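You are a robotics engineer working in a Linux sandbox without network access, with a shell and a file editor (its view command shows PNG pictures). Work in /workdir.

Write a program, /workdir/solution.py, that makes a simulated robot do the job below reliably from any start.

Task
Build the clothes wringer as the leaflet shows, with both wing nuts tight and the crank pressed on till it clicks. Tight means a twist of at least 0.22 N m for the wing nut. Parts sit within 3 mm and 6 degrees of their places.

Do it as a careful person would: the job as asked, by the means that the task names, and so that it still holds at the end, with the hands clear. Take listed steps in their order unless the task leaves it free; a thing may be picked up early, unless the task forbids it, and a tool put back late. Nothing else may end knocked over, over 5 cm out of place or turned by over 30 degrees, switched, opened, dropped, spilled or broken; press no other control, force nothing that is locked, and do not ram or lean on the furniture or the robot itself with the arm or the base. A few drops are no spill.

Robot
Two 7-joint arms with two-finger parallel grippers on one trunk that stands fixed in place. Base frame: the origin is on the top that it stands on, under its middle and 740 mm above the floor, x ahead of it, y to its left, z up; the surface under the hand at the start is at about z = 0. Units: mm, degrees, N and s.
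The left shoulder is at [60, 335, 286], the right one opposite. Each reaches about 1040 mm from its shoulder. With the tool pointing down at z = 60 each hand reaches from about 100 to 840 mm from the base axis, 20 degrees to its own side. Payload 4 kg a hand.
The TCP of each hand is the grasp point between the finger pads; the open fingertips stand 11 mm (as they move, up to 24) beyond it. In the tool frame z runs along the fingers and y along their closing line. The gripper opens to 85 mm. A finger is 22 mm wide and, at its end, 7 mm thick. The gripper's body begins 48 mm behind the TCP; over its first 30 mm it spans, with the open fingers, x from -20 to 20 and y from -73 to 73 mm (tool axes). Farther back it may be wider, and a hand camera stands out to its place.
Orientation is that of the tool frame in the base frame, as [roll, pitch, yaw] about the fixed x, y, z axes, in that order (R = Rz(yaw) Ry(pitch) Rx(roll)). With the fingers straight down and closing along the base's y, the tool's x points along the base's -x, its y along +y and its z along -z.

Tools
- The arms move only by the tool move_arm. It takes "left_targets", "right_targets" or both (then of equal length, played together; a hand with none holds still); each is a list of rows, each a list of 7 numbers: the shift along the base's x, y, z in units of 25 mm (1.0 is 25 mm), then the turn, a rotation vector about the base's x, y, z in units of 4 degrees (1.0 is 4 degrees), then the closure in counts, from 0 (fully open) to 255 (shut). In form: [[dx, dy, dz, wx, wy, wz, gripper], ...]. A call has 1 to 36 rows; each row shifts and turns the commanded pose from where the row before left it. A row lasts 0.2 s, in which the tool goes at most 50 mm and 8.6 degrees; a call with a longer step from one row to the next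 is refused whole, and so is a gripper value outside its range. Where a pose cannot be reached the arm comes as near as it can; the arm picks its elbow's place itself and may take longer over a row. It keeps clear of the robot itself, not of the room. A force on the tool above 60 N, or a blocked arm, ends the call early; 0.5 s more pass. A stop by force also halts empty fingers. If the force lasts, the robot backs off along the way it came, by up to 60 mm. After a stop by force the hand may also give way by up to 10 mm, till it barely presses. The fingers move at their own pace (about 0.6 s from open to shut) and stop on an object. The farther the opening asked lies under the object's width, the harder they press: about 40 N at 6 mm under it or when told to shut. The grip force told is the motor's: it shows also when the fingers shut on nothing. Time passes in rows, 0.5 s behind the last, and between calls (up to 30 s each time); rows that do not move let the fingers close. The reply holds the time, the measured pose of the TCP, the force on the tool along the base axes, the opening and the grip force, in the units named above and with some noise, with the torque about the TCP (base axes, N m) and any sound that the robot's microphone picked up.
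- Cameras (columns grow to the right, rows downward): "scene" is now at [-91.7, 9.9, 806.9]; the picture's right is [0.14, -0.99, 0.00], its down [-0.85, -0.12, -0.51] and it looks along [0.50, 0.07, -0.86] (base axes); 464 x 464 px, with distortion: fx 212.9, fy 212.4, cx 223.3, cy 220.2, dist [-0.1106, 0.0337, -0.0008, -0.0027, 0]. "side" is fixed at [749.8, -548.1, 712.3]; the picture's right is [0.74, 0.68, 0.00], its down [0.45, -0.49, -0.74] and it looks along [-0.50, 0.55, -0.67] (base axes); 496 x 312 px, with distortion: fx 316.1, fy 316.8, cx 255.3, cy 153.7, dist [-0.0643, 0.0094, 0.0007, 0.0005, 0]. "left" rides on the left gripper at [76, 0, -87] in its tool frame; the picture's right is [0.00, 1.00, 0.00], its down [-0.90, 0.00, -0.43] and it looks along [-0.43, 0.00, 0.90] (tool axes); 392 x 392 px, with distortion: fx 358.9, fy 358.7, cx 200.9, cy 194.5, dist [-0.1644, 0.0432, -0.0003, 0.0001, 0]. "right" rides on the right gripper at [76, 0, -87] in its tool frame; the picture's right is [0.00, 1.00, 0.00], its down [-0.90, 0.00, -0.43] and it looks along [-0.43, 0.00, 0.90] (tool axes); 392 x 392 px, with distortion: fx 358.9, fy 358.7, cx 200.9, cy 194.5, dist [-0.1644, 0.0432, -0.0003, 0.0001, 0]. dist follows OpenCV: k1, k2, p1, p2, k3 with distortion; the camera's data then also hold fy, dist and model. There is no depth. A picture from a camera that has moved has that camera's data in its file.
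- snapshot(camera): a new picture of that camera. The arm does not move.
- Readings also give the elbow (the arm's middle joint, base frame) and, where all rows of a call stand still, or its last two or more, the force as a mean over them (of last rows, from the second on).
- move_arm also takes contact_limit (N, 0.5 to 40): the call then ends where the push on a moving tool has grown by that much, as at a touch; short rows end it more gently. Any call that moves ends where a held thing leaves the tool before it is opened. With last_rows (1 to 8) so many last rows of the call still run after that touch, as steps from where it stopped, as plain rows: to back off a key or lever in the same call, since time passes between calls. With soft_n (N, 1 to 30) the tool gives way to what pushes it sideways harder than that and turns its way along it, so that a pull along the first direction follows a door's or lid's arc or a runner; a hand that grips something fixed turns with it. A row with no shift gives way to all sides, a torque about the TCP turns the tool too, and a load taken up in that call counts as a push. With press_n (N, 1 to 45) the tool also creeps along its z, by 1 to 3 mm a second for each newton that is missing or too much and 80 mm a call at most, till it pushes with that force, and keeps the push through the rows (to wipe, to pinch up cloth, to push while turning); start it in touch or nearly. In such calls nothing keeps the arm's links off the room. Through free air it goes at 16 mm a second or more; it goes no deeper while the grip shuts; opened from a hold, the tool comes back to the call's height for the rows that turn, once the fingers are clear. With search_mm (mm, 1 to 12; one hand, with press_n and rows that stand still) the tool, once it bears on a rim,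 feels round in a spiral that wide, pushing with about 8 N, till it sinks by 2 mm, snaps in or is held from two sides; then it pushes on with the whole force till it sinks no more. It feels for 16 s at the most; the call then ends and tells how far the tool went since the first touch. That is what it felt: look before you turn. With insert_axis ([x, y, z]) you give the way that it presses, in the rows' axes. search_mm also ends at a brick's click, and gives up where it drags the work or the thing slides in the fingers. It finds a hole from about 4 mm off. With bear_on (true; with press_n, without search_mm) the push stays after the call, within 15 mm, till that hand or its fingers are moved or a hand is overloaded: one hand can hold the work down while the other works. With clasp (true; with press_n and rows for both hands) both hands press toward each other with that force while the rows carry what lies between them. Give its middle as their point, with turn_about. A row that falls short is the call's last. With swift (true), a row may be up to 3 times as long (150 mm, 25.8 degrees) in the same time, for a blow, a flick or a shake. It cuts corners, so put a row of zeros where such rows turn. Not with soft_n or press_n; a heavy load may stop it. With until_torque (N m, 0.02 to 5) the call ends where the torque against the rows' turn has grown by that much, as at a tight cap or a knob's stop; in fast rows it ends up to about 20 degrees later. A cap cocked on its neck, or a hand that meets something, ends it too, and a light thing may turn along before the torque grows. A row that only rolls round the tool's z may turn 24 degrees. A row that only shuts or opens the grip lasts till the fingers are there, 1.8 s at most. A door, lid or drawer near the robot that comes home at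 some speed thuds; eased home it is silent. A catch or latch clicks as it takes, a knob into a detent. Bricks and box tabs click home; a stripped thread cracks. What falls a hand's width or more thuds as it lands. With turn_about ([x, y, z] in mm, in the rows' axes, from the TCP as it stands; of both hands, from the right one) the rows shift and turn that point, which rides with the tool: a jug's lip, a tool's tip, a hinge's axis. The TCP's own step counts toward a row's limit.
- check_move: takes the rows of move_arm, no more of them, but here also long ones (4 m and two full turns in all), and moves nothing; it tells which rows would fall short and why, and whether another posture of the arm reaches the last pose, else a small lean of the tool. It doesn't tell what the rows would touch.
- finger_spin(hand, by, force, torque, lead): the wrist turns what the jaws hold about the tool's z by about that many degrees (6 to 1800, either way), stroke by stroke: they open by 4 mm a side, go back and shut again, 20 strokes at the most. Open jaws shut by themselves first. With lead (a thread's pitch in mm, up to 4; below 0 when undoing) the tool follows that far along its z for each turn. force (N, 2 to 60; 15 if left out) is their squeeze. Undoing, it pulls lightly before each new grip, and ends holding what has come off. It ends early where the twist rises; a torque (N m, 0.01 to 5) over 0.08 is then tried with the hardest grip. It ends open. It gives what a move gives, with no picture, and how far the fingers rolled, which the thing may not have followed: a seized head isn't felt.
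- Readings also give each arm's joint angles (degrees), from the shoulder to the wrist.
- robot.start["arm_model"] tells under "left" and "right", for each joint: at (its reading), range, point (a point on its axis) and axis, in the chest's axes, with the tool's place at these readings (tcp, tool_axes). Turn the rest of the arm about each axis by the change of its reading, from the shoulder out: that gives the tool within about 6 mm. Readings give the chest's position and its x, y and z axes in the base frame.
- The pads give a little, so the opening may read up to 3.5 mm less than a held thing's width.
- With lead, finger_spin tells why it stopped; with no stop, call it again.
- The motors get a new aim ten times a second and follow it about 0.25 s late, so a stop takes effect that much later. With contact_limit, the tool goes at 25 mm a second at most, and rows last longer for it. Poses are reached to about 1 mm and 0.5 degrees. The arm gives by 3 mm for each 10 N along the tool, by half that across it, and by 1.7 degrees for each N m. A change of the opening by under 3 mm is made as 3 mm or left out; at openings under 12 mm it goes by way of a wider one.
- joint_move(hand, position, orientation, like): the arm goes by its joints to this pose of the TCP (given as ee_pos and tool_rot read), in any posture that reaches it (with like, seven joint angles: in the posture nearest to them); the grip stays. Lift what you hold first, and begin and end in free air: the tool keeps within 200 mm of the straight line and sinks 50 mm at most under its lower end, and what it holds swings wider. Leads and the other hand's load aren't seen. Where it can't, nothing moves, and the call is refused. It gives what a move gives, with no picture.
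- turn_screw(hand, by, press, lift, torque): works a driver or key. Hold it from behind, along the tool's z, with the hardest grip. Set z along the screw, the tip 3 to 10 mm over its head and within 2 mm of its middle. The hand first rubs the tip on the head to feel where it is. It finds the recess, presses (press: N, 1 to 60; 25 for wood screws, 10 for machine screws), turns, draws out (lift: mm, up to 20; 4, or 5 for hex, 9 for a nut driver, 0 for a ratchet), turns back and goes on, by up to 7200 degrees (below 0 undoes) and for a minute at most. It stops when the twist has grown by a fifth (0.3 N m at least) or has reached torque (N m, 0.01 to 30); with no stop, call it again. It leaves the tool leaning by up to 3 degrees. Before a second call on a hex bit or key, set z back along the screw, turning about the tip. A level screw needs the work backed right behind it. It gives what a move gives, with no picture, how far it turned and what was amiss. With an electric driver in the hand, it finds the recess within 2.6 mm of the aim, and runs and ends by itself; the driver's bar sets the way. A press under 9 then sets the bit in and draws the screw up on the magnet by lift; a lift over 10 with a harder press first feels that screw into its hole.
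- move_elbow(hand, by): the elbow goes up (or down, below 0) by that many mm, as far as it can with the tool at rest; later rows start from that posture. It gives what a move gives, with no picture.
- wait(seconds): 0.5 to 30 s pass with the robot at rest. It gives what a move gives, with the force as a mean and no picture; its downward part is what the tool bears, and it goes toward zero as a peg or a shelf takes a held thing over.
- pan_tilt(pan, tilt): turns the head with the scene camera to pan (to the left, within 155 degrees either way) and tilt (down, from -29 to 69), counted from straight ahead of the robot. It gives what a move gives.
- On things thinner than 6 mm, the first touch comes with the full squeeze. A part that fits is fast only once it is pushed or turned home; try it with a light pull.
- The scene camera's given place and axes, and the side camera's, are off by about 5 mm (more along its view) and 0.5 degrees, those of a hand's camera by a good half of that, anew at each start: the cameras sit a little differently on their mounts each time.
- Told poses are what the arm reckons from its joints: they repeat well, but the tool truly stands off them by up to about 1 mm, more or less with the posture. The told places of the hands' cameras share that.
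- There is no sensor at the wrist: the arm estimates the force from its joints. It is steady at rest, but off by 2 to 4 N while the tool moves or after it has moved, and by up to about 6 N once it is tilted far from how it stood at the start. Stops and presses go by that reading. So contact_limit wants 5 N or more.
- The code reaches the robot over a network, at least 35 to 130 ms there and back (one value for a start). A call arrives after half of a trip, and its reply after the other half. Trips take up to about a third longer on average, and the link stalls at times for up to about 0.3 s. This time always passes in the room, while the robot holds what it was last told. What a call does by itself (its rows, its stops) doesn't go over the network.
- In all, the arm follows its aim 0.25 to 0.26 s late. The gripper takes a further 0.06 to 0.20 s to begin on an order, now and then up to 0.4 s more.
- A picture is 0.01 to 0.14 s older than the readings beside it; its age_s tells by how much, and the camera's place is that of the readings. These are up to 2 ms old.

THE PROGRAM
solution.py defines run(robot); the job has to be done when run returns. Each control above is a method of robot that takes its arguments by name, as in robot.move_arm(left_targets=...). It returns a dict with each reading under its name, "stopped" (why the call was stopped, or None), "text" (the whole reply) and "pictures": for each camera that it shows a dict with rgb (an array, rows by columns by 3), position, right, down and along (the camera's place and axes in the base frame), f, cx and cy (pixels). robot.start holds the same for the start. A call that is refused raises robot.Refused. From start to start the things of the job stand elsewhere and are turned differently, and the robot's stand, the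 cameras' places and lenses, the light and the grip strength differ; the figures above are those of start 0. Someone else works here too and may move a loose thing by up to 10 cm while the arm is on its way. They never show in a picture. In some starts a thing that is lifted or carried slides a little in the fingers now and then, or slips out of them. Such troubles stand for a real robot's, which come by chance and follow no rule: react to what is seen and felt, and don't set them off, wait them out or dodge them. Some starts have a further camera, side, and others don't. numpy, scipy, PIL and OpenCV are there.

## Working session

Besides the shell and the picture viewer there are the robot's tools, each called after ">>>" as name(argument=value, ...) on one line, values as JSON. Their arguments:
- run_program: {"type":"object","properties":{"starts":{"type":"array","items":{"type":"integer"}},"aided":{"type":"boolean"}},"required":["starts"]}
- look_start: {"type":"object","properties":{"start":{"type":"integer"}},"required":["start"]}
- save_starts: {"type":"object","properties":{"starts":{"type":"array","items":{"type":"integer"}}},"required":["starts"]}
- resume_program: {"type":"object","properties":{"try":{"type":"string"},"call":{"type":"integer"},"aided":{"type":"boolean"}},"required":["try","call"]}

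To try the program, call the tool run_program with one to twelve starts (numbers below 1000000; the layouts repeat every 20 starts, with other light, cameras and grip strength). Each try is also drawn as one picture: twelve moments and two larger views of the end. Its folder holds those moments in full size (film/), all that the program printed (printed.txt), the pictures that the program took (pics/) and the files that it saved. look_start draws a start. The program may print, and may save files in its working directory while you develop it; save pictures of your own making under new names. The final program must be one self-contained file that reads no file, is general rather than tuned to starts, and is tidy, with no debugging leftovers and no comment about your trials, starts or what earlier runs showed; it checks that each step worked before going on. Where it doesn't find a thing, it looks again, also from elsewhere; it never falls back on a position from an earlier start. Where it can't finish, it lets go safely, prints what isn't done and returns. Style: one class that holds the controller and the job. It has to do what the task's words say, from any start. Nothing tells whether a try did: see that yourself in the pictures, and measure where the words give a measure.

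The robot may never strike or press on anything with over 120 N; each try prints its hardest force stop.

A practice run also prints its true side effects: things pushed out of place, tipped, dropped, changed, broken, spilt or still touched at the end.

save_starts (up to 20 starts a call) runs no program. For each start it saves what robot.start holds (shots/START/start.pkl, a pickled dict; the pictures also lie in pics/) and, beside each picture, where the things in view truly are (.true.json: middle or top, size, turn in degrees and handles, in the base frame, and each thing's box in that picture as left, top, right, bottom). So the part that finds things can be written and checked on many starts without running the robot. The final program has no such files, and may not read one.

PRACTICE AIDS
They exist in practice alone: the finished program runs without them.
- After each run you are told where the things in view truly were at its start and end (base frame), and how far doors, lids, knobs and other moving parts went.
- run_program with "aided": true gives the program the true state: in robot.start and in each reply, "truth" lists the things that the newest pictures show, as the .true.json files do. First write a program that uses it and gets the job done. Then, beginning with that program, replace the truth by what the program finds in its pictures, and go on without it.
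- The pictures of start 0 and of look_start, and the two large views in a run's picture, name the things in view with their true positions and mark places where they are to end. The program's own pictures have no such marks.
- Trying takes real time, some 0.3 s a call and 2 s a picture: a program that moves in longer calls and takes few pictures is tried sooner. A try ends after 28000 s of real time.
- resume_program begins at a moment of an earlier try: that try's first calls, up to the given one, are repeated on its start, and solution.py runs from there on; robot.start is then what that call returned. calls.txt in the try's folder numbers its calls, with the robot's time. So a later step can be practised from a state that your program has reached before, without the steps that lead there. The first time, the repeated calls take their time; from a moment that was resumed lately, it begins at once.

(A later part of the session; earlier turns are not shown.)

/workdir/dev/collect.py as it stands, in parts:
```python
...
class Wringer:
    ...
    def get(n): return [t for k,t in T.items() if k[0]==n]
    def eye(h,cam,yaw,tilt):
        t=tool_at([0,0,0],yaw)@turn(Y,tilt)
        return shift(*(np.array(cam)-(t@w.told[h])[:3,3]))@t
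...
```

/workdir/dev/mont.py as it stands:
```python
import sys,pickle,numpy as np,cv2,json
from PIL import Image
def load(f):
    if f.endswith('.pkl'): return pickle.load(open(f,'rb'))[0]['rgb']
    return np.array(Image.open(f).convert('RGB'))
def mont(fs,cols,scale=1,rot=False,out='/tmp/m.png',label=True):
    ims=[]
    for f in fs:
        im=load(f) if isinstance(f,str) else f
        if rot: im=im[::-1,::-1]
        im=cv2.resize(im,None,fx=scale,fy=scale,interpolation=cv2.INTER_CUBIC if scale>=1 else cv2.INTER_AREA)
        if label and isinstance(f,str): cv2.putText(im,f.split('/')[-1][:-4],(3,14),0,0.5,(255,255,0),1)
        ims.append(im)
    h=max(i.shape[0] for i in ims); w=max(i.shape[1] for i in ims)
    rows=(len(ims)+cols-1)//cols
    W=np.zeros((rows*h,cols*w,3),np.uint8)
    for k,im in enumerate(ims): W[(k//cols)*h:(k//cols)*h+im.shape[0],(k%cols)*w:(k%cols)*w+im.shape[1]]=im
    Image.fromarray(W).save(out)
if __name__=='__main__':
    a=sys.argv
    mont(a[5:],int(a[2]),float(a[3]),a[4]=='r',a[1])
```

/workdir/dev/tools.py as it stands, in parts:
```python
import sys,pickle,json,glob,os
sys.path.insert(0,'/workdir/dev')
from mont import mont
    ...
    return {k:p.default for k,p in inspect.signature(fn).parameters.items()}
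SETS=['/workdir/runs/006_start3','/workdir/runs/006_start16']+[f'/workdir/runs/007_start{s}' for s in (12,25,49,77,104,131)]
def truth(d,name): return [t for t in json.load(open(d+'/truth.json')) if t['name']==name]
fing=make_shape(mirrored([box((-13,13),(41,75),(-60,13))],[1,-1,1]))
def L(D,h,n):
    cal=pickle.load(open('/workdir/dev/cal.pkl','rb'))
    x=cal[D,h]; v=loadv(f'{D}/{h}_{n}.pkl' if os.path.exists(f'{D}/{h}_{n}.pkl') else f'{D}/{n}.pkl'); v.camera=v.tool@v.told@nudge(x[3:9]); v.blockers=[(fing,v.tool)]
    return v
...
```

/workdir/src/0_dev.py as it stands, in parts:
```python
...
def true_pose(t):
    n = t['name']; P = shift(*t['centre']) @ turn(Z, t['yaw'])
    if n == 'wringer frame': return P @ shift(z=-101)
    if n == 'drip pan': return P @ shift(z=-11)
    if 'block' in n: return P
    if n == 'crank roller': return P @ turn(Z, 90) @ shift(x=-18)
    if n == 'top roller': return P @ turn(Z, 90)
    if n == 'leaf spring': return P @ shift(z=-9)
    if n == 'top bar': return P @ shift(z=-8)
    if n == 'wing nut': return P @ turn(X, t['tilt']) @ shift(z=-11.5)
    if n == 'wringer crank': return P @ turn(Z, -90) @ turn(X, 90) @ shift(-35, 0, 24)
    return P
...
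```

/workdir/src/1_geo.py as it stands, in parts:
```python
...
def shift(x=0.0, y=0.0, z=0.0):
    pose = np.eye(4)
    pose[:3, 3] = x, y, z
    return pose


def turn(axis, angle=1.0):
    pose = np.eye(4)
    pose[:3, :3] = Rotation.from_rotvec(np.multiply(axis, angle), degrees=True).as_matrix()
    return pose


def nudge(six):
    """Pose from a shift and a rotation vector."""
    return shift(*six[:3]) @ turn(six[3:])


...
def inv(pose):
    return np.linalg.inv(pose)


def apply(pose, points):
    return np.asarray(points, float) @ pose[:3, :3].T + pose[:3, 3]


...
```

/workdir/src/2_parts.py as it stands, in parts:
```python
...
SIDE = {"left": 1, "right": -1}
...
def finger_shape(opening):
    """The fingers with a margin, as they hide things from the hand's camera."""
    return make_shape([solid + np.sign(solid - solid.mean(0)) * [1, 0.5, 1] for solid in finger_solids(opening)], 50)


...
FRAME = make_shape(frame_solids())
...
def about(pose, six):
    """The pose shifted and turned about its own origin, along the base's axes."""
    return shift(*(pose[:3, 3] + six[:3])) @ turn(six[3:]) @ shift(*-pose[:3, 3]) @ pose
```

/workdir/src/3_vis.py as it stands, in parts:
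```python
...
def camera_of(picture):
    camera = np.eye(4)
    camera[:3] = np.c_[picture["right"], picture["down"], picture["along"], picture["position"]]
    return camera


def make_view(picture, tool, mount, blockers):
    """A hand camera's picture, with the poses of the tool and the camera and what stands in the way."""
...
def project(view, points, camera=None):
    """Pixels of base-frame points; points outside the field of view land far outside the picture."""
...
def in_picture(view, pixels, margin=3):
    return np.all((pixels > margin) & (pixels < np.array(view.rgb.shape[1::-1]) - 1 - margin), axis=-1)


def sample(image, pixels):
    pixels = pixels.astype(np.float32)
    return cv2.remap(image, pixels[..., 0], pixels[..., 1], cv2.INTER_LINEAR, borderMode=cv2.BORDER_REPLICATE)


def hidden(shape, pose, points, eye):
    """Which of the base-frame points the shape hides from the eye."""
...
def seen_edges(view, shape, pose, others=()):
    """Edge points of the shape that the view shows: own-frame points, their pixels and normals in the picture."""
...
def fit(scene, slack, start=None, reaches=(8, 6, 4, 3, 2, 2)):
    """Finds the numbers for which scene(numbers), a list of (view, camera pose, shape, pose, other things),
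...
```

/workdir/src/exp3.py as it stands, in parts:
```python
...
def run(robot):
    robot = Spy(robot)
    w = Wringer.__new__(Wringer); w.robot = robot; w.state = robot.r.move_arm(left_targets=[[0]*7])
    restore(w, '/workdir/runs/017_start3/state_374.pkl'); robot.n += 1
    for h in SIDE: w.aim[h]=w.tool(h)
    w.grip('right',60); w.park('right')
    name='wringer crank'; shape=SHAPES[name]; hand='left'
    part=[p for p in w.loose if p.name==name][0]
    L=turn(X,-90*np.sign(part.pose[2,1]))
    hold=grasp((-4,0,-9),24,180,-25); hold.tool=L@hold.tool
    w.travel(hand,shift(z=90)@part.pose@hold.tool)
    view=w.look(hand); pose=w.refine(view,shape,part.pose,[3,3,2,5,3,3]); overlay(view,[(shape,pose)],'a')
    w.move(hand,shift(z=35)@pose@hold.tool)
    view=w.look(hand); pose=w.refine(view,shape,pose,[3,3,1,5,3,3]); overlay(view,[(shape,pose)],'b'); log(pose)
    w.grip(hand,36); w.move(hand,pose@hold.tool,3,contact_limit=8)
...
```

```bash
cd /workdir; for r in 012 015 ; do echo "=== $r"; grep -v 'snap\|move_elbow' runs/${r}_start3/log.txt | sed 's/ j \[.*\]//' | cut -c1-170 | tail -n 32; done
```

```text
=== 012
#277 t483/2 3 r [341.9 26.3 240. ] [179.9 -20.3 83.1] F [1.96 -0.19 -2.94] T [0.04 0.22 0.34] o 85.1 0.1
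#278 t484/2 3 r [342. 26.1 290.7] [179.9 -20.3 83.1] F [0.4 -1.2 -1.4] T [0.09 0.07 0.14] o 85.1 0.1
#279 t487/4 7 r [196.5 154.9 290. ] [179.9 0.1 86.7] F [2. -2.3 -0.7] T [0.14 0.32 0.13] o 85.1 0.1
#281 t490/6 9 r [196.6 155.3 101.7] [180. 0.2 87.2] F [1.7 -0.3 1.2] T [-0.12 0.33 0.14] o 85.1 0.0
refine [0.33 1.74 -0.09 -0.09 0.02 -0.18] (0.8275862068965517, 174)
#283 t492/7 3 r [196.7 155.3 101.8] [180. 0.2 87.2] F [1.71 -0.34 1.23] T [-0.1 0.31 0.16] o 52.5 0.0
#284 t493/8 2 r [197.9 157.1 67.3] [-179.8 0.1 87. ] F [1.1 -1.3 -1.6] T [0.1 0.02 0.17] o 52.5 0.0
#285 t495/10 10 r {'contact_limit': 8} [197.5 157.2 31.9] [-179.9 0.1 87.1] F [0. -1.3 0. ] T [0.28 0.06 0.24] o 52.5 0.1
#286 t498/12 3 r [197.5 157.4 32.3] [-179.9 0.1 87.1] F [0.11 -1.09 0.38] T [0.26 0.11 0.24] o 40.0 39.3
#287 t500/15 8 r [197.1 156.6 100.3] [-179.9 0. 87.1] F [1.1 0.5 -2.3] T [-0.11 0.07 0.18] o 40.0 39.3
in hand [-0.44 0.05 0.31 0.01 -0.72 -0. ] (0.85, 160)
#289 t502/18 9 r [196.8 156.7 290.3] [-179.9 0.1 87.1] F [0.7 -0.8 -2.3] T [0.04 -0.01 0.13] o 40.0 38.7
#290 t505/21 9 r [349.8 -53.3 289.6] [180. -0.6 112.8] F [-1.6 1.2 -0.8] T [-0.3 -0.15 0.25] o 40.0 39.2
#292 t507/23 3 r [350. -53. 248.3] [180. -0.7 112.8] F [-0.5 -0.4 1.4] T [-0.12 0.06 0.22] o 40.0 38.9
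in hand [-0.28 0.05 0.51 -0.06 0.1 0.06] (0.81875, 160)
refine [0.37 0.21 -0.08 0.01 -0.01 -0.07] (0.696, 125)
#294 t508/24 2 r [349.1 -52.5 238.9] [180. -0.6 112.8] F [1.1 -1.6 0. ] T [0. 0.31 0.21] o 40.0 38.6
#295 t509/25 2 r [350.5 -52.1 237.5] [180. -0.6 112.8] F [0.9 -1.3 0.1] T [0.03 0.24 0.18] o 40.0 39.1
#296 t512/29 22 r {'contact_limit': 6} [350.2 -52.1 230.3] [-179.9 -0.6 112.8] F [0.9 -1. 0.5] T [-0.04 0.31 0.23] o 40.0 38.8 stopped in row 11 (right hand): the force o
rest at [-0.39 -0.24 1.42 0.02 0.04 -0.16]
TRUE {'name': 'wing nut', 'centre': [350.0, -54.0, 213.0], 'size': [40.0, 18.0, 23.0], 'yaw': 22.0, 'tilt': 1, 'foot_top_z': [202.0, 225.0]} [95.62 17.77 214.44]
==== KEEP on stud 297
#298 t539/64 finger_spin r {'by': 360, 'force': 30, 'lead': 2, 'torque': 0.3} [349.5 -51.2 228.9] [-179.5 0.3 2.9] F [0.62 -1.01 -0.26] T [0.13 -0.03 0.06] o 15.7 39.4
, 0.07] left_torque: [0.34, -0.32, -0.04] left_opening: 85.1 left_grip_force: 0.0 left_joint angles: [32.0, -3.6, 57.0, 102.4, 3.2, 79.7, 114.5] left_elbow: [45.8, 348.0,
TRUE {'name': 'wing nut', 'centre': [349.0, -45.0, 206.0], 'size': [40.0, 18.0, 23.0], 'yaw': 93.0, 'tilt': 51, 'foot_top_z': [183.0, 229.0]} [86.82 15.63 207.44]
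#300 t562/107 finger_spin r {'by': 360, 'force': 30, 'lead': 2, 'torque': 0.3} [350.4 -53.8 230.6] [-179.9 0.3 3.2] F [0.5 -2.42 1.06] T [0.03 0.02 0.11] o 3.8 36.0
0.87, -0.02] left_torque: [0.32, -0.33, -0.05] left_opening: 85.1 left_grip_force: 0.1 left_joint angles: [32.0, -3.6, 57.0, 102.4, 3.2, 79.7, 114.5] left_elbow: [45.8, 3
TRUE {'name': 'wing nut', 'centre': [349.0, -55.0, 201.0], 'size': [40.0, 18.0, 23.0], 'yaw': 3.0, 'tilt': 0, 'foot_top_z': [190.0, 213.0]} [96.74 16.91 202.44]
=== 015
#12 t36/27 15 r {'until_torque': 0.35} [348.6 -54.1 260. ] [-179.8 0. -41.7] F [-0.8 -2.6 -0.8] T [0.11 -0.27 0.14] o 85.1 0.0
#13 t39/30 15 r [348.3 -54.3 259.7] [180. 0.1 138.4] F [-1.6 -0.6 -1.3] T [-0.05 -0.25 0.13] o 85.1 0.1
#14 t44/33 15 r {'until_torque': 0.35} [348.8 -54.4 260.1] [-179.9 0.1 -41.8] F [-1. -1.7 0.2] T [0.06 -0.17 0.19] o 85.1 0.0
#15 t48/36 15 r [348.5 -54.4 260.2] [179.8 -0.1 138.7] F [1.3 -1.3 -1. ] T [0.08 0.23 0.2 ] o 85.1 0.0
step 15
#16 t49/37 3 r [348.7 -54.3 290.7] [179.8 -0.1 138.4] F [0.6 -1.1 -1. ] T [0.18 0.05 0.19] o 85.1 0.2
#17 t50/37 2 r [348.6 -55.4 290.3] [179.8 -0.1 138.9] F [-0.1 -0.7 -1. ] T [0.13 0.02 0.21] o 85.1 0.0
#19 t52/39 3 r [349.5 -54.8 259.8] [-179.8 0.2 138.9] F [0.1 -1.3 0.8] T [0.11 -0.02 0.25] o 85.1 0.1
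#20 t55/41 12 r {'until_torque': 0.35} [349.3 -54.9 260.3] [-179.6 0.1 -41.4] F [0.1 -1.1 0.2] T [0.09 -0.02 0. ] o 85.1 0.0
#21 t58/44 12 r [349.6 -55.3 259.9] [179.9 0.1 139. ] F [1. -0.6 -1.1] T [-0.17 0.16 0.16] o 85.1 0.1
#22 t62/46 12 r {'until_torque': 0.35} [348.9 -54.7 260. ] [-179.5 0. -41.5] F [-0.9 -1.4 -0.5] T [-0.04 -0.12 0.22] o 85.1 0.0
#23 t65/49 12 r [350.2 -55.3 260.3] [179.5 0.1 138.5] F [1.6 -0.7 -1.5] T [-0.14 0.21 0.16] o 85.1 0.1
step 22.5
#24 t66/49 3 r [349.3 -54.9 290.6] [179.5 0.1 138.6] F [-0.1 -0.8 -2.1] T [-0.06 0.02 0.01] o 85.1 0.1
#25 t67/50 2 r [348.9 -54.7 290.5] [-179.8 0.1 138.6] F [-0.4 0. -2.4] T [-0.15 -0.05 0.07] o 85.1 0.1
#27 t70/53 3 r [348.2 -54.9 259.9] [179.8 -0.1 139.1] F [1. -0.4 1.8] T [-0.11 0.05 0.13] o 85.1 0.0
#28 t74/55 8 r {'until_torque': 0.35} [348.9 -54.7 259.5] [-179.9 -0.4 -41.3] F [1.2 0. -0.8] T [-0.15 0.2 0.16] o 85.1 0.0
#29 t76/57 8 r [349.8 -55. 260. ] [179.7 0.1 139.3] F [0.4 -1.1 -1.4] T [0.01 -0.08 0.27] o 85.1 0.0
#30 t80/59 8 r {'until_torque': 0.35} [348.5 -54.2 259.1] [-179.4 -0.2 -41.1] F [-0.4 -1.4 -0.7] T [0.11 -0.02 0.24] o 85.1 0.1
#31 t83/61 8 r [349.4 -55.2 258.4] [179.4 0.2 139.3] F [-0.7 -1.9 -1.2] T [0.04 0. 0.09] o 85.1 0.0
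short calls
#32 t84/62 3 r [349.1 -54.9 290. ] [179.4 0.2 139.1] F [0.3 -2.2 -2.1] T [0.4 -0.08 0.2 ] o 85.1 0.1
#33 t85/63 2 r [349.3 -54.8 289.7] [179.8 -0.1 138.6] F [0.4 -2. -2.3] T [0.31 -0.03 0.19] o 85.1 0.1
#35 t88/65 3 r [348.3 -55.3 259.6] [-179.7 0.2 138.6] F [-0.1 -1.6 0.4] T [0.07 -0.06 0.25] o 85.1 0.0
#36 t89/66 3 r [348.4 -54.8 260. ] [-179.6 0. 78.7] F [-0.3 -1.2 -1.6] T [0.07 0.02 -0.01] o 85.1 0.1
#37 t91/67 3 r [348.4 -54.9 259.8] [180. 0.2 18.8] F [-0.7 -0.6 -0.5] T [-0.12 0. 0.11] o 85.1 0.1
#38 t92/68 3 r [347.9 -55. 259.8] [179.9 0.1 -41.3] F [0.3 -0.6 -1.2] T [0.02 0.13 0.3 ] o 85.1 0.0
#39 t94/69 3 r [348.3 -54.9 260.1] [-179.9 0. 19.2] F [-1.5 -1. -1.4] T [-0.05 -0.36 0.14] o 85.1 0.0
#40 t95/70 3 r [349. -55.6 259.9] [180. 0.1 78.9] F [-0.2 -2. -0.6] T [0.01 -0.06 0.08] o 85.1 0.2
#41 t97/71 3 r [348.9 -55.3 260. ] [180. 0.3 138.9] F [1.6 -0.7 -0.9] T [-0.07 0.27 0.02] o 85.1 0.0
#42 t98/72 3 r [348.5 -54.7 260. ] [-179.8 0. 138.8] F [1.48 -1.13 -1.77] T [-0.01 0.21 0. ] o 19.8 0.0
#43 t101/74 finger_spin r {'by': 500, 'force': 30, 'lead': 1.25, 'torque': 0.3} [348.5 -54.7 260. ] [-179.8 0. 138.8] F [1.51 -1.25 -2.06] T [-0.04 0.23 0. ] o 0.0 32.4
```

```bash
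cd /workdir; for r in 013 017 ; do echo "=== $r"; grep -v 'snap\|move_elbow' runs/${r}_start3/log.txt | sed 's/ j \[.*\]//' | cut -c1-150 | tail -n 30; done; grep -h "rest at\|seen at\|^plan\|in hand\|refine\|calib" runs/01[01]_start3/log.txt | cut -c1-150 | head -90
```

```text
=== 013
#299 t515/6 4 r {'press_n': 6} [350.4 -52.4 221.1] [-179.2 -0.1 52.9] F [-1.5 -3.6 0.5] T [-0.15 -0.1 0.12] o 40.0 39.3
#300 t517/10 4 r {'press_n': 6} [351.1 -54.1 218. ] [-179.8 0.4 -7.2] F [0.8 -8. 6.5] T [-0.18 0.16 0.12] o 40.0 39.1
#301 t520/15 4 r {'press_n': 6} [350.1 -54.8 217.8] [-179.9 0.2 -66.8] F [-2.5 -7.4 5.8] T [-0.2 -0.21 0.2 ] o 40.0 39.2
#302 t522/19 4 r {'press_n': 6} [348.8 -54.9 217.6] [179.9 0. -127. ] F [-1.8 -9.8 6.9] T [-0.11 0.13 0.32] o 40.0 39.0
TRUE {'name': 'wing nut', 'centre': [349.0, -55.0, 201.0], 'size': [40.0, 18.0, 23.0], 'yaw': 143.0, 'tilt': 0, 'foot_top_z': [189.0, 212.0]} [96.74 1
#304 t523/22 2 r [348.8 -54.9 217.6] [-180. -0.2 -127.2] F [-1.3 -9.8 4.4] T [0.08 0.14 0.32] o 40.0 38.5
#305 t524/24 2 r [348.8 -54.8 217.6] [-180. -0.2 -127.2] F [-0.8 -9.4 2.4] T [0.04 0.14 0.29] o 40.0 39.1
#306 t525/26 2 r [348.8 -54.8 217.6] [-179.9 -0.3 -127.2] F [-0.6 -9. 0.4] T [0.05 0.13 0.27] o 40.0 38.9
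TRUE {'name': 'wing nut', 'centre': [349.0, -55.0, 201.0], 'size': [40.0, 18.0, 23.0], 'yaw': 143.0, 'tilt': 0, 'foot_top_z': [189.0, 212.0]} [96.74 1
=== 017
#364 t663/173 2 r [349.5 -53.4 217.2] [179.9 -0.1 35.2] F [1.3 -0.9 -0.2] T [-0.07 0.17 0.16] o 40.0 39.8
slow 0.16 -144.80008726650692
#365 t664/175 2 r [349.5 -53.4 217.2] [179.9 -0.1 33.4] F [1.5 -0.9 -0.1] T [-0.07 0.14 0.18] o 40.0 39.5
slow 0.18 -146.60008726650693
#366 t665/177 2 r [349.5 -53.4 217.2] [179.9 -0.1 31.5] F [1.5 -1.4 0.1] T [0.03 0.14 0.18] o 40.0 39.0
slow 0.18 -148.5000872665069
#367 t666/179 2 r [349.5 -53.4 217.2] [179.9 -0.1 29.3] F [0.3 -0.7 0.5] T [-0.11 0.07 0.22] o 40.0 39.4
slow 0.22 -150.7000872665069
#368 t667/181 2 r [349.6 -53.4 217.2] [179.9 -0.1 27.2] F [0.9 -1.5 0.4] T [0.02 0.18 0.2 ] o 40.0 39.4
slow 0.2 -152.80008726650692
#369 t669/186 6 r {'until_torque': 0.35} [349.9 -53.9 216.9] [179.9 0. -41.2] F [0.3 -2. -1.1] T [0. 0.15 0.21] o 40.0 38.9
#370 t670/187 3 r [350. -53.9 216.9] [179.9 0. -41.2] F [0.22 -1.83 -1.1 ] T [0.01 0.13 0.2 ] o 51.5 0.1
#371 t674/190 15 r [350. -53.9 217.7] [-179.8 0. 139.1] F [0.8 -0.8 0.2] T [-0.08 0.11 0.12] o 51.5 0.0
#372 t676/193 3 r [349.5 -53.8 217.3] [-179.8 0. 139. ] F [0.41 -0.81 -0.47] T [-0.01 0.08 0.14] o 40.0 39.1
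#373 t681/206 16 r {'until_torque': 0.35} [349.3 -53.7 216.9] [179.9 0. -23.9] F [1.5 -1.7 -1. ] T [0.3 0.23 -0.17] o 40.0 39.1 stopped in row 16 (rig
TRUE {'name': 'wing nut', 'centre': [349.0, -55.0, 194.0], 'size': [40.0, 18.0, 23.0], 'yaw': -112.0, 'tilt': 0, 'foot_top_z': [182.0, 205.0]}
==== KEEP stop 374
#375 t682/209 2 r [349.2 -53.7 216.9] [-180. 0. -24.3] F [0.1 -3.5 0. ] T [0.31 0.14 0.37] o 40.0 39.1
slow 0.37 155.70000000000002
#376 t683/212 2 r [349.1 -53.7 216.8] [180. 0. -26.3] F [0.3 -0.5 0.3] T [-0.42 0.37 0.6 ] o 40.0 39.4
slow 0.6 153.70000000000002
#377 t684/215 2 r [349.1 -53.6 216.8] [-179.9 0. -28.2] F [-0.1 -0.8 -0.7] T [-0.21 0.13 0.67] o 40.0 39.2
slow 0.67 151.8
#378 t686/218 2 r [349. -53.6 216.8] [-179.9 0. -30.3] F [0.4 -1.8 -0.8] T [-0.04 0.05 0.7 ] o 40.0 38.5
slow 0.7 149.7
#379 t686/221 2 r [348.8 -53.5 216.7] [-179.9 -0.1 -32.2] F [1.6 -1.3 -0.8] T [0.07 0.16 0.68] o 40.0 39.4
slow 0.68 147.8000872665069
#380 t688/224 2 r [348.8 -53.3 216.7] [-179.8 -0.1 -34.3] F [1.4 -1.9 0.1] T [0.01 0.29 0.55] o 40.0 38.4
slow 0.55 145.70017453314674
TRUE {'name': 'wing nut', 'centre': [349.0, -55.0, 193.0], 'size': [40.0, 18.0, 23.0], 'yaw': -118.0, 'tilt': 0, 'foot_top_z': [182.0, 205.0]}
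calibrate right [1.56 1.23 -0.33 -4.67 -0.44 -4.92 -0.3 0.12 0.14] [(0.5, 886), (0.44082605242255757, 1259), (0.3837837837837838, 925), (0.70547945205
calibrate left [-0.91 -0.88 -0.03 -0.16 -0.04 4.4 0.03 -0.11 0.09] [(0.7196367763904654, 881), (0.5665818490245971, 1179), (0.6991368680641183, 811), 
plan drip pan 0.37764279963203407 right [-24. 0. 8.] 0 yaws 180.0 -97.36110293609892 (0, np.float64(15.479764816662655), np.float64(9.08359368811361))
refine [1.33 1.17 -0.2 -0.02 0.03 -0.13] (0.7904411764705882, 272)
in hand [0.66 -0.21 -1.11 0. 0.11 0.37] (0.8609022556390977, 266)
in hand [-0.3 0.16 -0.48 0. -0.15 -0.01] (0.8045112781954887, 266)
refine [0.44 0.93 -0.47 -0.01 0. -0.07] (0.9044117647058824, 136)
rest at [-0.05 -0.54 7.44 -0.21 0.05 -0.26]
in hand [-0.22 -0.01 -0.24 -0. 2.58 -0.05] (0.8609022556390977, 266)
refine [-1.09 -2.7 -0.94 -0.88 -0.31 0.01] (0.7648809523809523, 336)
seen at [-2.82 0.73 -0.94 -0.42 0.83 0.01]
plan bearing block 1.213727999625826 left [0. 0. 0.] 10 yaws 180.0 172.57393593956348 (48, np.float64(24.49999999999998), np.float64(4.84513814011612)
refine [0.09 0.25 0.09 -0.03 -0. -0.37] (0.9024390243902439, 164)
in hand [-0.44 -0.08 0.59 0.02 -1.13 -0.17] (0.6842105263157895, 209)
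in hand [0.06 -0.05 -0.39 -0.03 0.5 0.1 ] (0.7729468599033816, 207)
refine [-0.78 -1.04 0.05 0.01 -0.01 0.05] (0.8058608058608059, 273)
rest at [-0.53 -0.07 48.55 -0.07 0.14 -0.05]
in hand [-0.5 0.05 -0.76 -0. 0.21 -0.01] (0.21052631578947367, 209)
refine [0.3 0.43 -0.69 -0.07 0.04 -0.28] (0.5348837209302325, 43)
seen at [0.47 -0.25 -0.69 0.03 0.08 -0.28]
plan bearing block 1.2233284966664555 left [0. -6. 0.] -20 yaws 0.0 172.6226628047171 (48, np.float64(24.499999999999993), np.float64(5.71578621421846
refine [0.25 -0.1 -0.11 -0.05 -0.06 0.02] (0.9069767441860465, 215)
in hand [-1.12 -0.04 0.37 -0.01 0.7 -0.12] (0.8010471204188482, 191)
in hand [-0.68 -0.18 1.13 0. -0.08 0.05] (0.8530805687203792, 211)
refine [0.67 0.19 0.2 0. 0.01 -0.07] (0.8571428571428571, 301)
rest at [-0.13 2.37 41.58 0.34 0.11 -0.09]
in hand [0.4 0.08 -0.66 0.04 0.23 0.07] (0.36787564766839376, 193)
refine [0.32 0.75 1.45 -0.07 -0.03 -0.68] (0.8, 135)
seen at [0.78 -0.22 1.45 -0.03 0.06 -0.68]
plan crank roller 0.656732754157595 left [4. 0. -9.] 10 yaws 0.0 -97.44429024962585 (0, np.float64(16.434037452602016), np.float64(9.237998049816753))
refine [0.3 0.04 0.29 -0. -0.04 0.08] (0.8196078431372549, 255)
in hand [-0.12 0.05 0.31 0. -0.06 -0.05] (0.9375, 96)
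in hand [-0.01 0.05 0.02 -0. 0.15 -0.02] (0.9714285714285714, 105)
refine [0.52 0.81 -0.72 -0.02 -0.03 -0.32] (0.6453488372093024, 172)
rest at [-0.33 -0.15 16.31 0.06 0.26 0.3 ]
in hand [0.11 -0.03 -0.28 0.01 0.21 -0.06] (0.9583333333333334, 96)
refine [0.12 -1.46 8.48 2.88 -0.36 0.24] (0.8057324840764332, 314)
seen at [1.43 0.32 8.48 -0.04 2.9 0.24]
plan top roller 0.21578611639875533 left [-28. 0. -9.] -10 yaws 180.0 82.2405161111661 (0, 30.0, np.float64(10.468733585789039))
refine [0.51 0.72 -0.35 -0.01 0.08 0.03] (0.8333333333333334, 252)
in hand [-0.58 -0.14 -0.22 -0. 0.26 -0.09] (0.6698113207547169, 212)
in hand [0. -0.01 -0.03 -0.01 0.08 -0.02] (0.75, 212)
refine [-0.4 -1.06 0.2 0.01 -0.02 0.31] (0.678391959798995, 199)
rest at [-0.14 0.11 2.53 -0.14 -0.04 -0.15]
in hand [0.05 0.25 0.08 0.02 -0.81 0.32] (0.435, 200)
refine [0.78 -0.53 2.87 -0.32 0.53 0.31] (0.7911111111111111, 225)
seen at [-0.43 -0.84 2.87 0.49 0.38 0.31]
plan pressure block 0.42249442531465486 left [0. 6. 5.] 10 yaws 174.99999999999997 172.55030472931486 (0, np.float64(20.65275391779117), np.float64(4.
refine [0.22 0.36 0.03 -0.01 -0.02 0.04] (0.9172413793103448, 145)
in hand [-0.66 -0.2 0.95 -0.05 -0.34 0.01] (0.7796610169491526, 236)
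in hand [0.19 -0.06 -0.25 -0.14 -0.12 0.14] (0.7721518987341772, 237)
refine [-0.64 0.2 -0.06 0. 0.05 0.02] (0.8109452736318408, 201)
rest at [0.3 0.11 1.17 -0.05 0.17 -0.01]
in hand [0.22 0.03 -0.1 0.15 0.18 -0.24] (0.4765957446808511, 235)
refine [-0.02 0.77 1.35 -0.44 -0.1 0.64] (0.8362068965517241, 116)
seen at [0.76 0.12 1.35 -0.15 0.42 0.64]
plan pressure block 0.4812953466445884 right [0. 6. 5.] 0 yaws 180.0 172.57188556088903 (0, np.float64(24.499999999999986), np.float64(4.1467943862407
refine [1.46 1.33 -0.33 0.05 0.06 -0.21] (0.8007968127490039, 251)
in hand [-1.67 -0.21 1.15 0.04 -0.44 -0.24] (0.808695652173913, 230)
in hand [-0.22 0.01 0.46 -0.02 -0.02 0.03] (0.7991266375545851, 229)
refine [0.26 0.84 -0.27 0.01 0.03 -0.21] (0.8057142857142857, 350)
rest at [0.24 -0.3 48.01 0. -0.07 -0.25]
in hand [-0.1 0.01 0.21 0.01 -0.2 0.02] (0.7729257641921398, 229)
refine [0.25 0.36 1.41 0.25 -0.17 1.19] (0.6022099447513812, 181)
seen at [0.39 -0.2 1.41 -0.13 -0.27 1.19]
plan leaf spring 0.2459603332256641 right [-10. 0. 5.] -10 yaws 180.0 -97.6352888517213 (0, np.float64(24.23244677856296), np.float64(14.0603059127147
refine [1.66 1. -0.61 0. 0.01 0.08] (0.9787234042553191, 188)
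in hand [-1.31 0.22 0.92 -0.08 -0.51 -0.08] (0.9540229885057471, 174)
in hand [0.05 -0.09 -0.9 -0. 0.33 -0.17] (0.8850574712643678, 174)
refine [0.52 -0.33 -0.3 -0.01 0. 0.33] (0.8225806451612904, 248)
rest at [-0.72 -0.07 1.84 0.15 -0.08 -0.04]
in hand [-0.17 0.1 0.41 0.01 -0.1 0.09] (0.8670520231213873, 173)
refine [0.05 0.21 0.4 -0.72 -0.45 -0.22] (0.9521276595744681, 188)
seen at [-0.21 0.02 0.4 0.54 -0.66 -0.22]
plan top bar 0.7269638384100072 right [10. 0. 5.] 20 yaws 0.0 -97.30973361156948 (0, 30.0, np.float64(16.999999999999943))
refine [1.32 0.9 -0.21 -0.01 -0.03 -0.05] (0.9912663755458515, 229)
in hand [-0.31 0.03 0.37 0.02 0.18 -0.09] (0.9777777777777777, 90)
in hand [-0.04 0.03 0.04 0. -0.06 -0.04] (0.9560439560439561, 91)
refine [0. 0. 0. 0. 0. 0.] (0.0, 0)
rest at [0.32 0.04 0.97 0.03 0.1 0.28]
in hand [0. -0.01 -0. -0. -0.03 0.01] (0.9560439560439561, 91)
refine [0.23 0.49 1.41 0.02 -0.07 0.27] (0.9142857142857143, 175)
seen at [-0.51 0.16 1.41 0.07 0.03 0.27]
```

```bash
cd /workdir; cat > dev/lib.py <<'E'
import sys,pickle,json,glob,os,time
sys.path.insert(0,'/workdir/dev')
from mont import mont
import re
_src=''.join(open(f'/workdir/src/{f}').read() for f in ('1_geo.py','0_dev.py','2_parts.py','3_vis.py'))
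exec(_src)
def log(*a): print(*a)
SETS=['/workdir/runs/006_start3','/workdir/runs/006_start16']+[f'/workdir/runs/007_start{s}' for s in (12,25,49,77,104,131)]
NOMINAL=np.eye(4); NOMINAL[:3,:3]=np.array([[0,1,0],[-np.cos(np.radians(25.5)),0,-np.sin(np.radians(25.5))],[-np.sin(np.radians(25.5)),0,np.cos(np.radians(25.5))]]).T; NOMINAL[:3,3]=[76,0,-87]
CAL=pickle.load(open('/workdir/dev/cal.pkl','rb'))
def V(f,cal=None):
    p,o=pickle.load(open(f,'rb'))[:2]
    tool=camera_of(p)@inv(NOMINAL)
    v=make_view(p,tool,NOMINAL if cal is None else NOMINAL@nudge(cal[3:9]),[(finger_shape(85),tool)]); v.name=f; v.truth=o.get('truth'); return v
def L(D,h,n,cal=True): return V(f'{D}/{h}_{n}.pkl' if os.path.exists(f'{D}/{h}_{n}.pkl') else f'{D}/{n}.pkl',CAL[D,h] if cal else None)
def O(f):
    """a view saved by overlay"""
    d=pickle.load(open(f,'rb'))
    v=make_view(dict(rgb=d['rgb'],f=d['focal'][0],fy=d['focal'][1],cx=d['centre'][0],cy=d['centre'][1],dist=d['dist']),d['tool'],inv(d['tool'])@d['camera'],[(finger_shape(d.get('opening',85)),d['tool'])]); v.poses=d['poses']; v.name=f; return v
def truth(d,name=None): return [t for t in json.load(open(d+'/truth.json')) if name in (None,t['name'])]
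def draw(view,items,scale=3,crop=None,raw=False,gain=1.0):
    im=cv2.resize((view.rgb*gain).clip(0,255).astype(np.uint8),None,fx=scale,fy=scale,interpolation=cv2.INTER_CUBIC)
    allp=[]
    for it in items:
        _,px,nn=seen_edges(view,*it)
        allp.append(px)
        if not raw:
            for q in px: cv2.circle(im,tuple(int(round(x)) for x in (q+0.5)*scale-0.5),1,(0,255,255),-1)
    if crop:
        c=(np.vstack(allp).min(0)+np.vstack(allp).max(0))/2*scale if sum(map(len,allp)) else np.array(im.shape[1::-1])/2
        im=cv2.getRectSubPix(im,(crop,crop),tuple(np.round(c)))
    return im[::-1,::-1].copy()
def ortho(view,pose,u,v,res=6,grid=10,gain=1.0):
    U,W=np.meshgrid(np.arange(u[0],u[1],1/res),np.arange(v[1],v[0],-1/res))
    im=sample(view.rgb,project(view,apply(pose,np.stack([U,W,0*U],-1)))); im=(im*gain).clip(0,255).astype(np.uint8)
    for a in range(int(np.ceil(u[0]/grid))*grid,int(u[1]),grid):
        x=int(round((a-u[0])*res)); im[::6,x]=(0,255,255); cv2.putText(im,str(a),(x+2,12),0,0.4,(255,255,255),1)
    for b in range(int(np.ceil(v[0]/grid))*grid+grid*(v[0]%grid==0),int(v[1]),grid):
        y=int(round((v[1]-b)*res)); im[y,::6]=(0,255,255); cv2.putText(im,str(b),(0,y-2),0,0.4,(255,255,255),1)
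    return im
E
python3 - <<'E'
exec(open('/workdir/dev/lib.py').read())
import glob
fs=sorted(glob.glob('runs/010_start3/o*.pkl')); print(fs)
v=V('runs/004_start0/d7.pkl'); F=shift(385,101,0)@turn(Z,-4)
r=fit(lambda n:[(v,v.camera,FRAME,about(F,n),())],[5,5,3,.5,.5,2],reaches=(14,10,8,6,4,3,2,2)); F=about(F,r); print(r)
ims=[ortho(v,F@shift(z=12),(-125,125),(-62,62),7,gain=2.0)]
for t in ('hover','down','done'):
    f=[f for f in fs if t in f][0]; ims.append(cv2.resize((O(f).rgb[::-1,::-1]*1.6).clip(0,255).astype(np.uint8),(583,583),interpolation=cv2.INTER_CUBIC))
b=np.hstack(ims[1:]); mont([ims[0],b],1,label=False)
E
```

```text
[]
[-2.59  2.77 -0.25 -0.04 -0.2   0.18]Traceback (most recent call last):
  File "<stdin>", line 8, in <module>
IndexError: list index out of range
```

View /tmp/m.png

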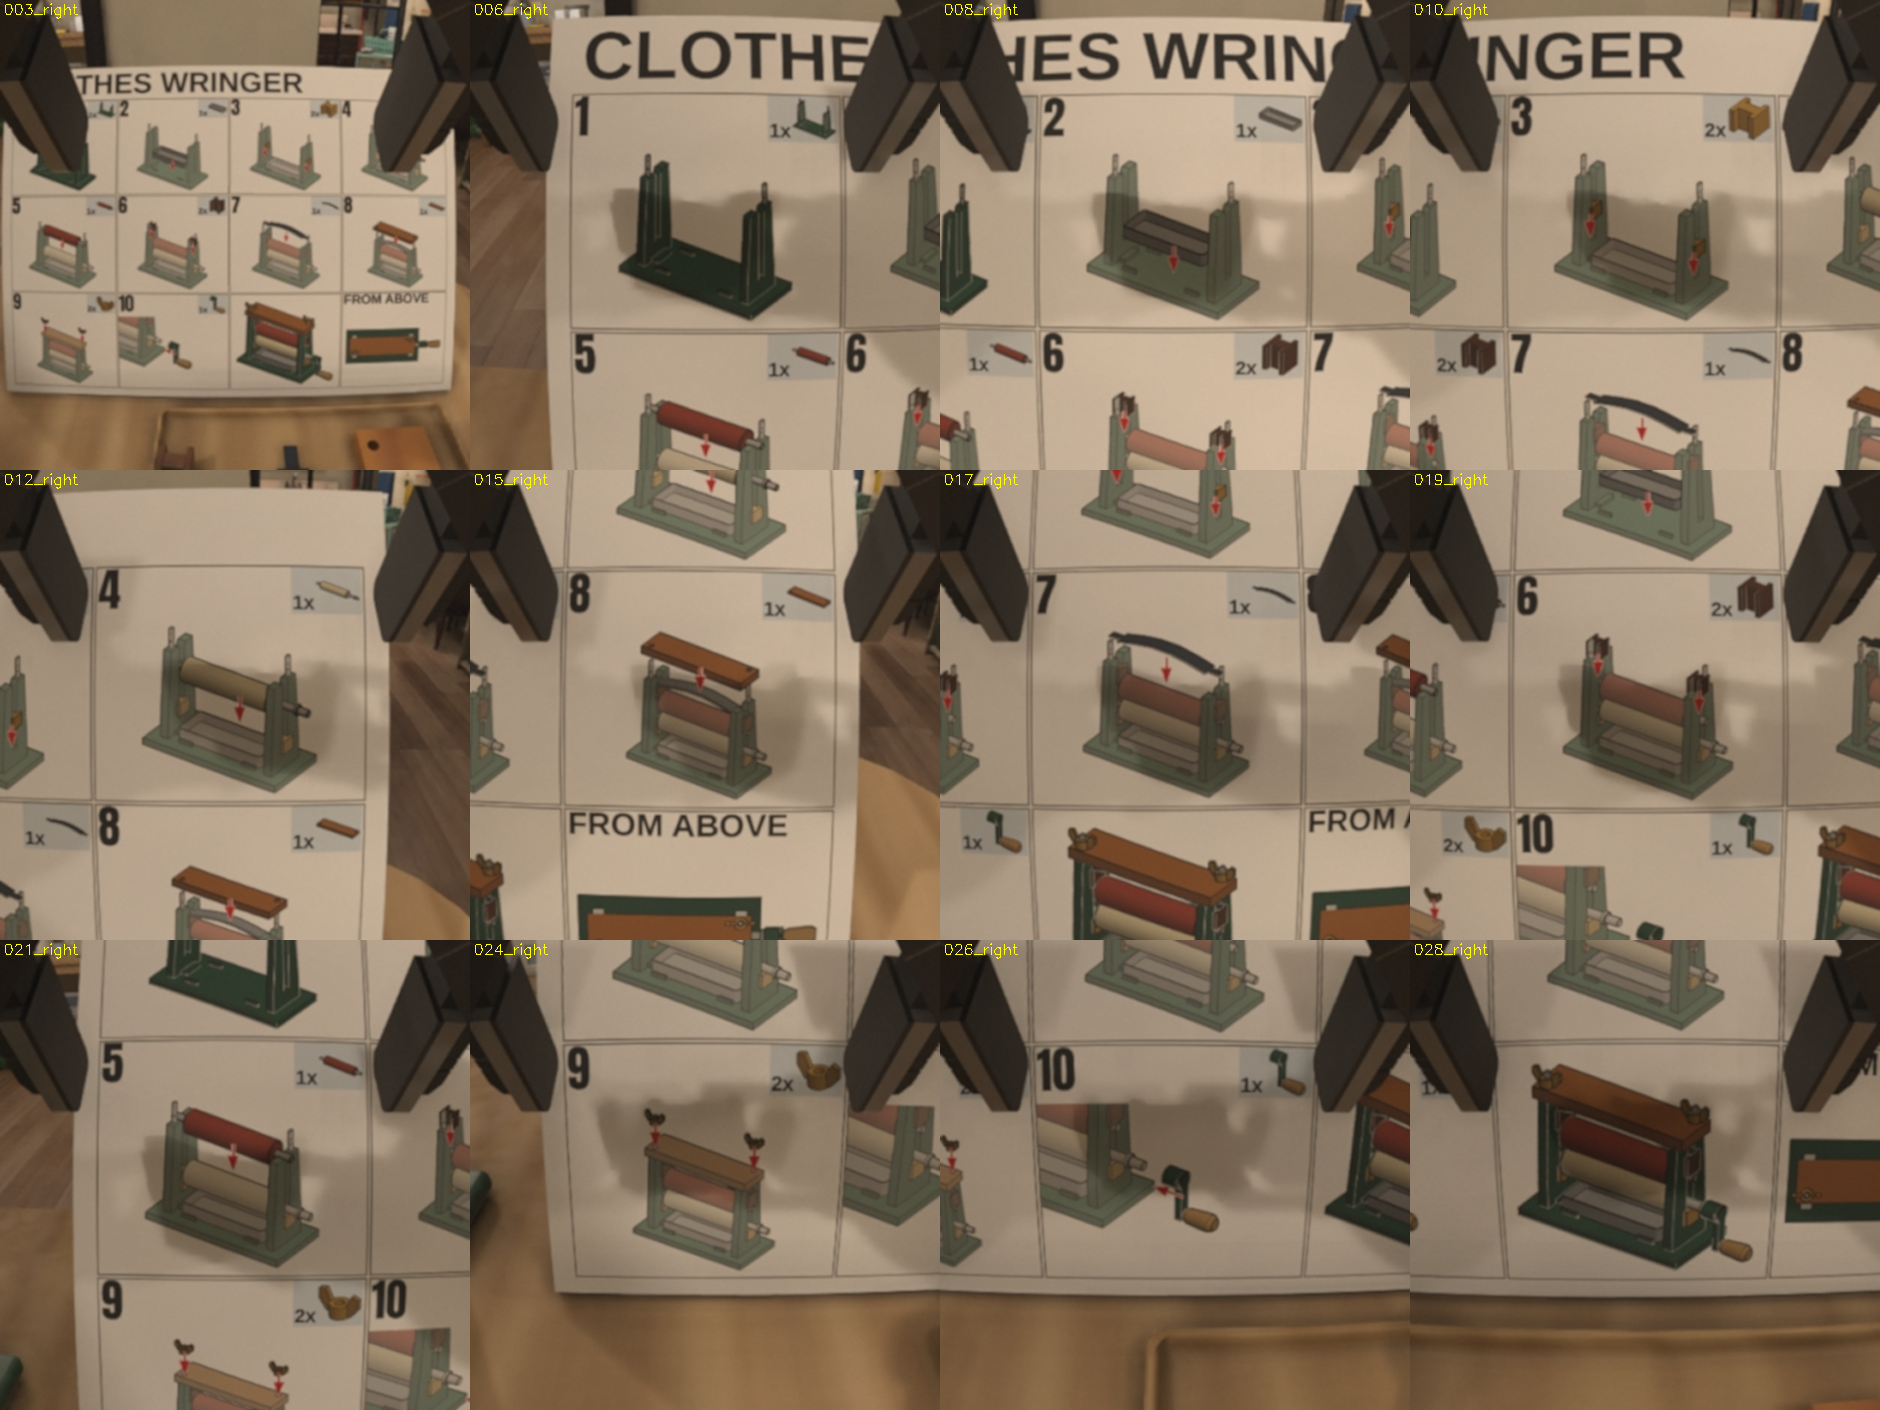

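```bash
cd /workdir; python3 - <<'E'
exec(open('/workdir/dev/lib.py').read())
v=V('runs/004_start0/d7.pkl'); F=shift(385,101,0)@turn(Z,-4)
r=fit(lambda n:[(v,v.camera,FRAME,about(F,n),())],[5,5,3,.5,.5,2],reaches=(14,10,8,6,4,3,2,2)); F=about(F,r); print(r)
mont([ortho(v,F@shift(z=14),(-125,125),(-62,62),5,gain=2.0)],1,label=False)
E
```

```text
[-2.59  2.77 -0.25 -0.04 -0.2   0.18]
```

View /tmp/m.png

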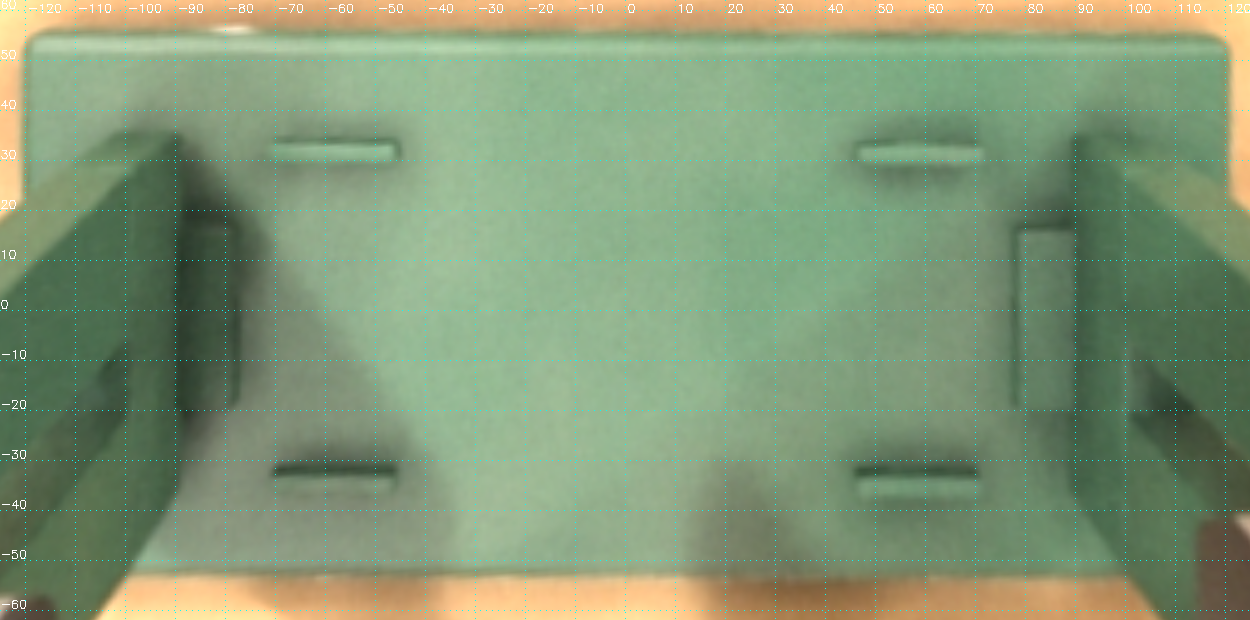

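```bash
cd /workdir; python3 - <<'E'
exec(open('/workdir/dev/lib.py').read())
import matplotlib
E
python3 - <<'E'
exec(open('/workdir/dev/lib.py').read())
SP={'drip pan':[(x,y,1) for x in range(-60,61,10) for y in (-12,0,12)],'bearing block':[(x,y,11) for x in (-10.5,-4,0,4,10.5) for y in (-3,0,3)],
'pressure block':[(x,y,14) for x in (-10.5,-4,0,4,10.5) for y in (-3,0,3)],'crank roller':[(x,y,17) for x in range(-60,61,10) for y in (-8,0,8)],
'top roller':[(x,y,17) for x in range(-60,61,10) for y in (-8,0,8)],'leaf spring':[(x,y,12) for x in range(-60,61,10) for y in (-6,0,6)],
'top bar':[(x,y,16) for x in range(-80,81,10) for y in (-16,0,16)],'wing nut':[(6.5*np.cos(a),6.5*np.sin(a),z) for a in np.arange(12)*np.pi/6 for z in (6,11)],
'wringer crank':[(x,0,0) for x in range(5,20,3)]+[(20,0,z) for z in range(-40,0,5)],'wringer frame':[(x,y,15) for x in range(-60,61,20) for y in (-40,0,40)]}
def col(c): c=np.log(c+4); return np.stack([c[...,0]-c[...,1],c[...,2]-c[...,1],c[...,1]],-1)
S={}
for D in SETS:
  for h in SIDE:
    vs=[L(D,h,n) for n in ('s0','s1')]
    ref=col(np.median(vs[1].rgb.reshape(-1,3),0)); 
    if h=='left': print(D[-9:],ref,col(np.median(vs[0].rgb.reshape(-1,3),0)))
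    vs+=[V(f,CAL[D,h]) for f in glob.glob(f'{D}/{h}_*[a-z][a-z][01].pkl')]
    for v in vs:
        r=col(np.median(v.rgb.reshape(-1,3),0))
        S.setdefault('median',[]).append(r-ref)
        for t in truth(D):
            if t['name'] in SP:
                P=apply(true_pose(t),SP[t['name']]); px=project(v,P)
                if in_picture(v,px).all() and not hidden(*v.blockers[0],P,v.camera[:3,3]).any():
                    S.setdefault(t['name'],[]).append(np.median(col(sample(v.rgb,px[None])[0]),0)-ref)
for k,a in S.items():
    a=np.array(a); print(k,len(a),'min',np.percentile(a,2,0),'med',np.median(a,0),'max',np.percentile(a,98,0))
im=np.full((900,1800,3),255,np.uint8); rng=np.random.default_rng(1)
for i,(k,a) in enumerate(S.items()):
    c=tuple(int(x) for x in cv2.cvtColor(np.uint8([[[i*17,255,200 if i%2 else 140]]]),cv2.COLOR_HSV2RGB)[0,0]); cv2.putText(im,k,(10,20+20*i),0,0.6,c,2)
    for p in a:
        cv2.circle(im,(int(500+p[0]*420),int(450-p[1]*500)),3,c,-1); cv2.circle(im,(int(1450+p[2]*220),int(450-p[1]*500)),3,c,-1)
mont([im],1,label=False)
E
```

```text
06_start3 [ 0.2  -0.31  4.72] [ 0.23 -0.34  4.78]
6_start16 [ 0.25 -0.37  4.78] [ 0.26 -0.38  4.74]
7_start12 [ 0.2  -0.32  4.74] [ 0.22 -0.35  4.75]
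7_start25 [ 0.2  -0.32  4.79] [ 0.23 -0.35  4.86]
7_start49 [ 0.24 -0.3   4.8 ] [ 0.24 -0.28  4.78]
7_start77 [ 0.2  -0.31  4.75] [ 0.21 -0.32  4.8 ]
_start104 [ 0.24 -0.36  4.72] [ 0.24 -0.36  4.85]
_start131 [ 0.24 -0.35  4.96] [ 0.24 -0.34  4.93]
median 128 min [-0.04 -0.06 -0.21] med [ 0.02 -0.02 -0.02] max [0.06 0.03 0.19]
drip pan 33 min [-0.21  0.21  0.07] med [-0.18  0.25  0.37] max [-0.17  0.3   0.74]
crank roller 28 min [-0.2   0.11  0.47] med [-0.14  0.14  0.6 ] max [-0.12  0.18  0.68]
top roller 37 min [ 0.38  0.03 -0.57] med [ 0.42  0.07 -0.23] max [ 0.45  0.1  -0.08]
wringer frame 11 min [-0.44  0.08 -0.18] med [-0.39  0.13 -0.13] max [-0.36  0.14 -0.07]
wing nut 61 min [-0.22 -0.54 -0.34] med [ 0.07 -0.42  0.09] max [0.12 0.16 0.79]
wringer crank 30 min [-0.47  0.05 -0.47] med [-0.42  0.11 -0.2 ] max [-0.34  0.16  0.05]
bearing block 101 min [-0.24 -0.47 -0.09] med [-0.02 -0.3   0.54] max [0.08 0.3  0.93]
pressure block 94 min [ 0.02  0.04 -0.62] med [ 0.08  0.11 -0.37] max [ 0.13  0.17 -0.08]
leaf spring 32 min [-0.27  0.35 -0.69] med [-0.25  0.38 -0.47] max [-0.23  0.41 -0.16]
top bar 27 min [ 0.02 -0.15 -0.13] med [ 0.14 -0.08  0.  ] max [0.17 0.11 0.33]Traceback (most recent call last):
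  File "<stdin>", line 2, in <module>
ModuleNotFoundError: No module named 'matplotlib'
```

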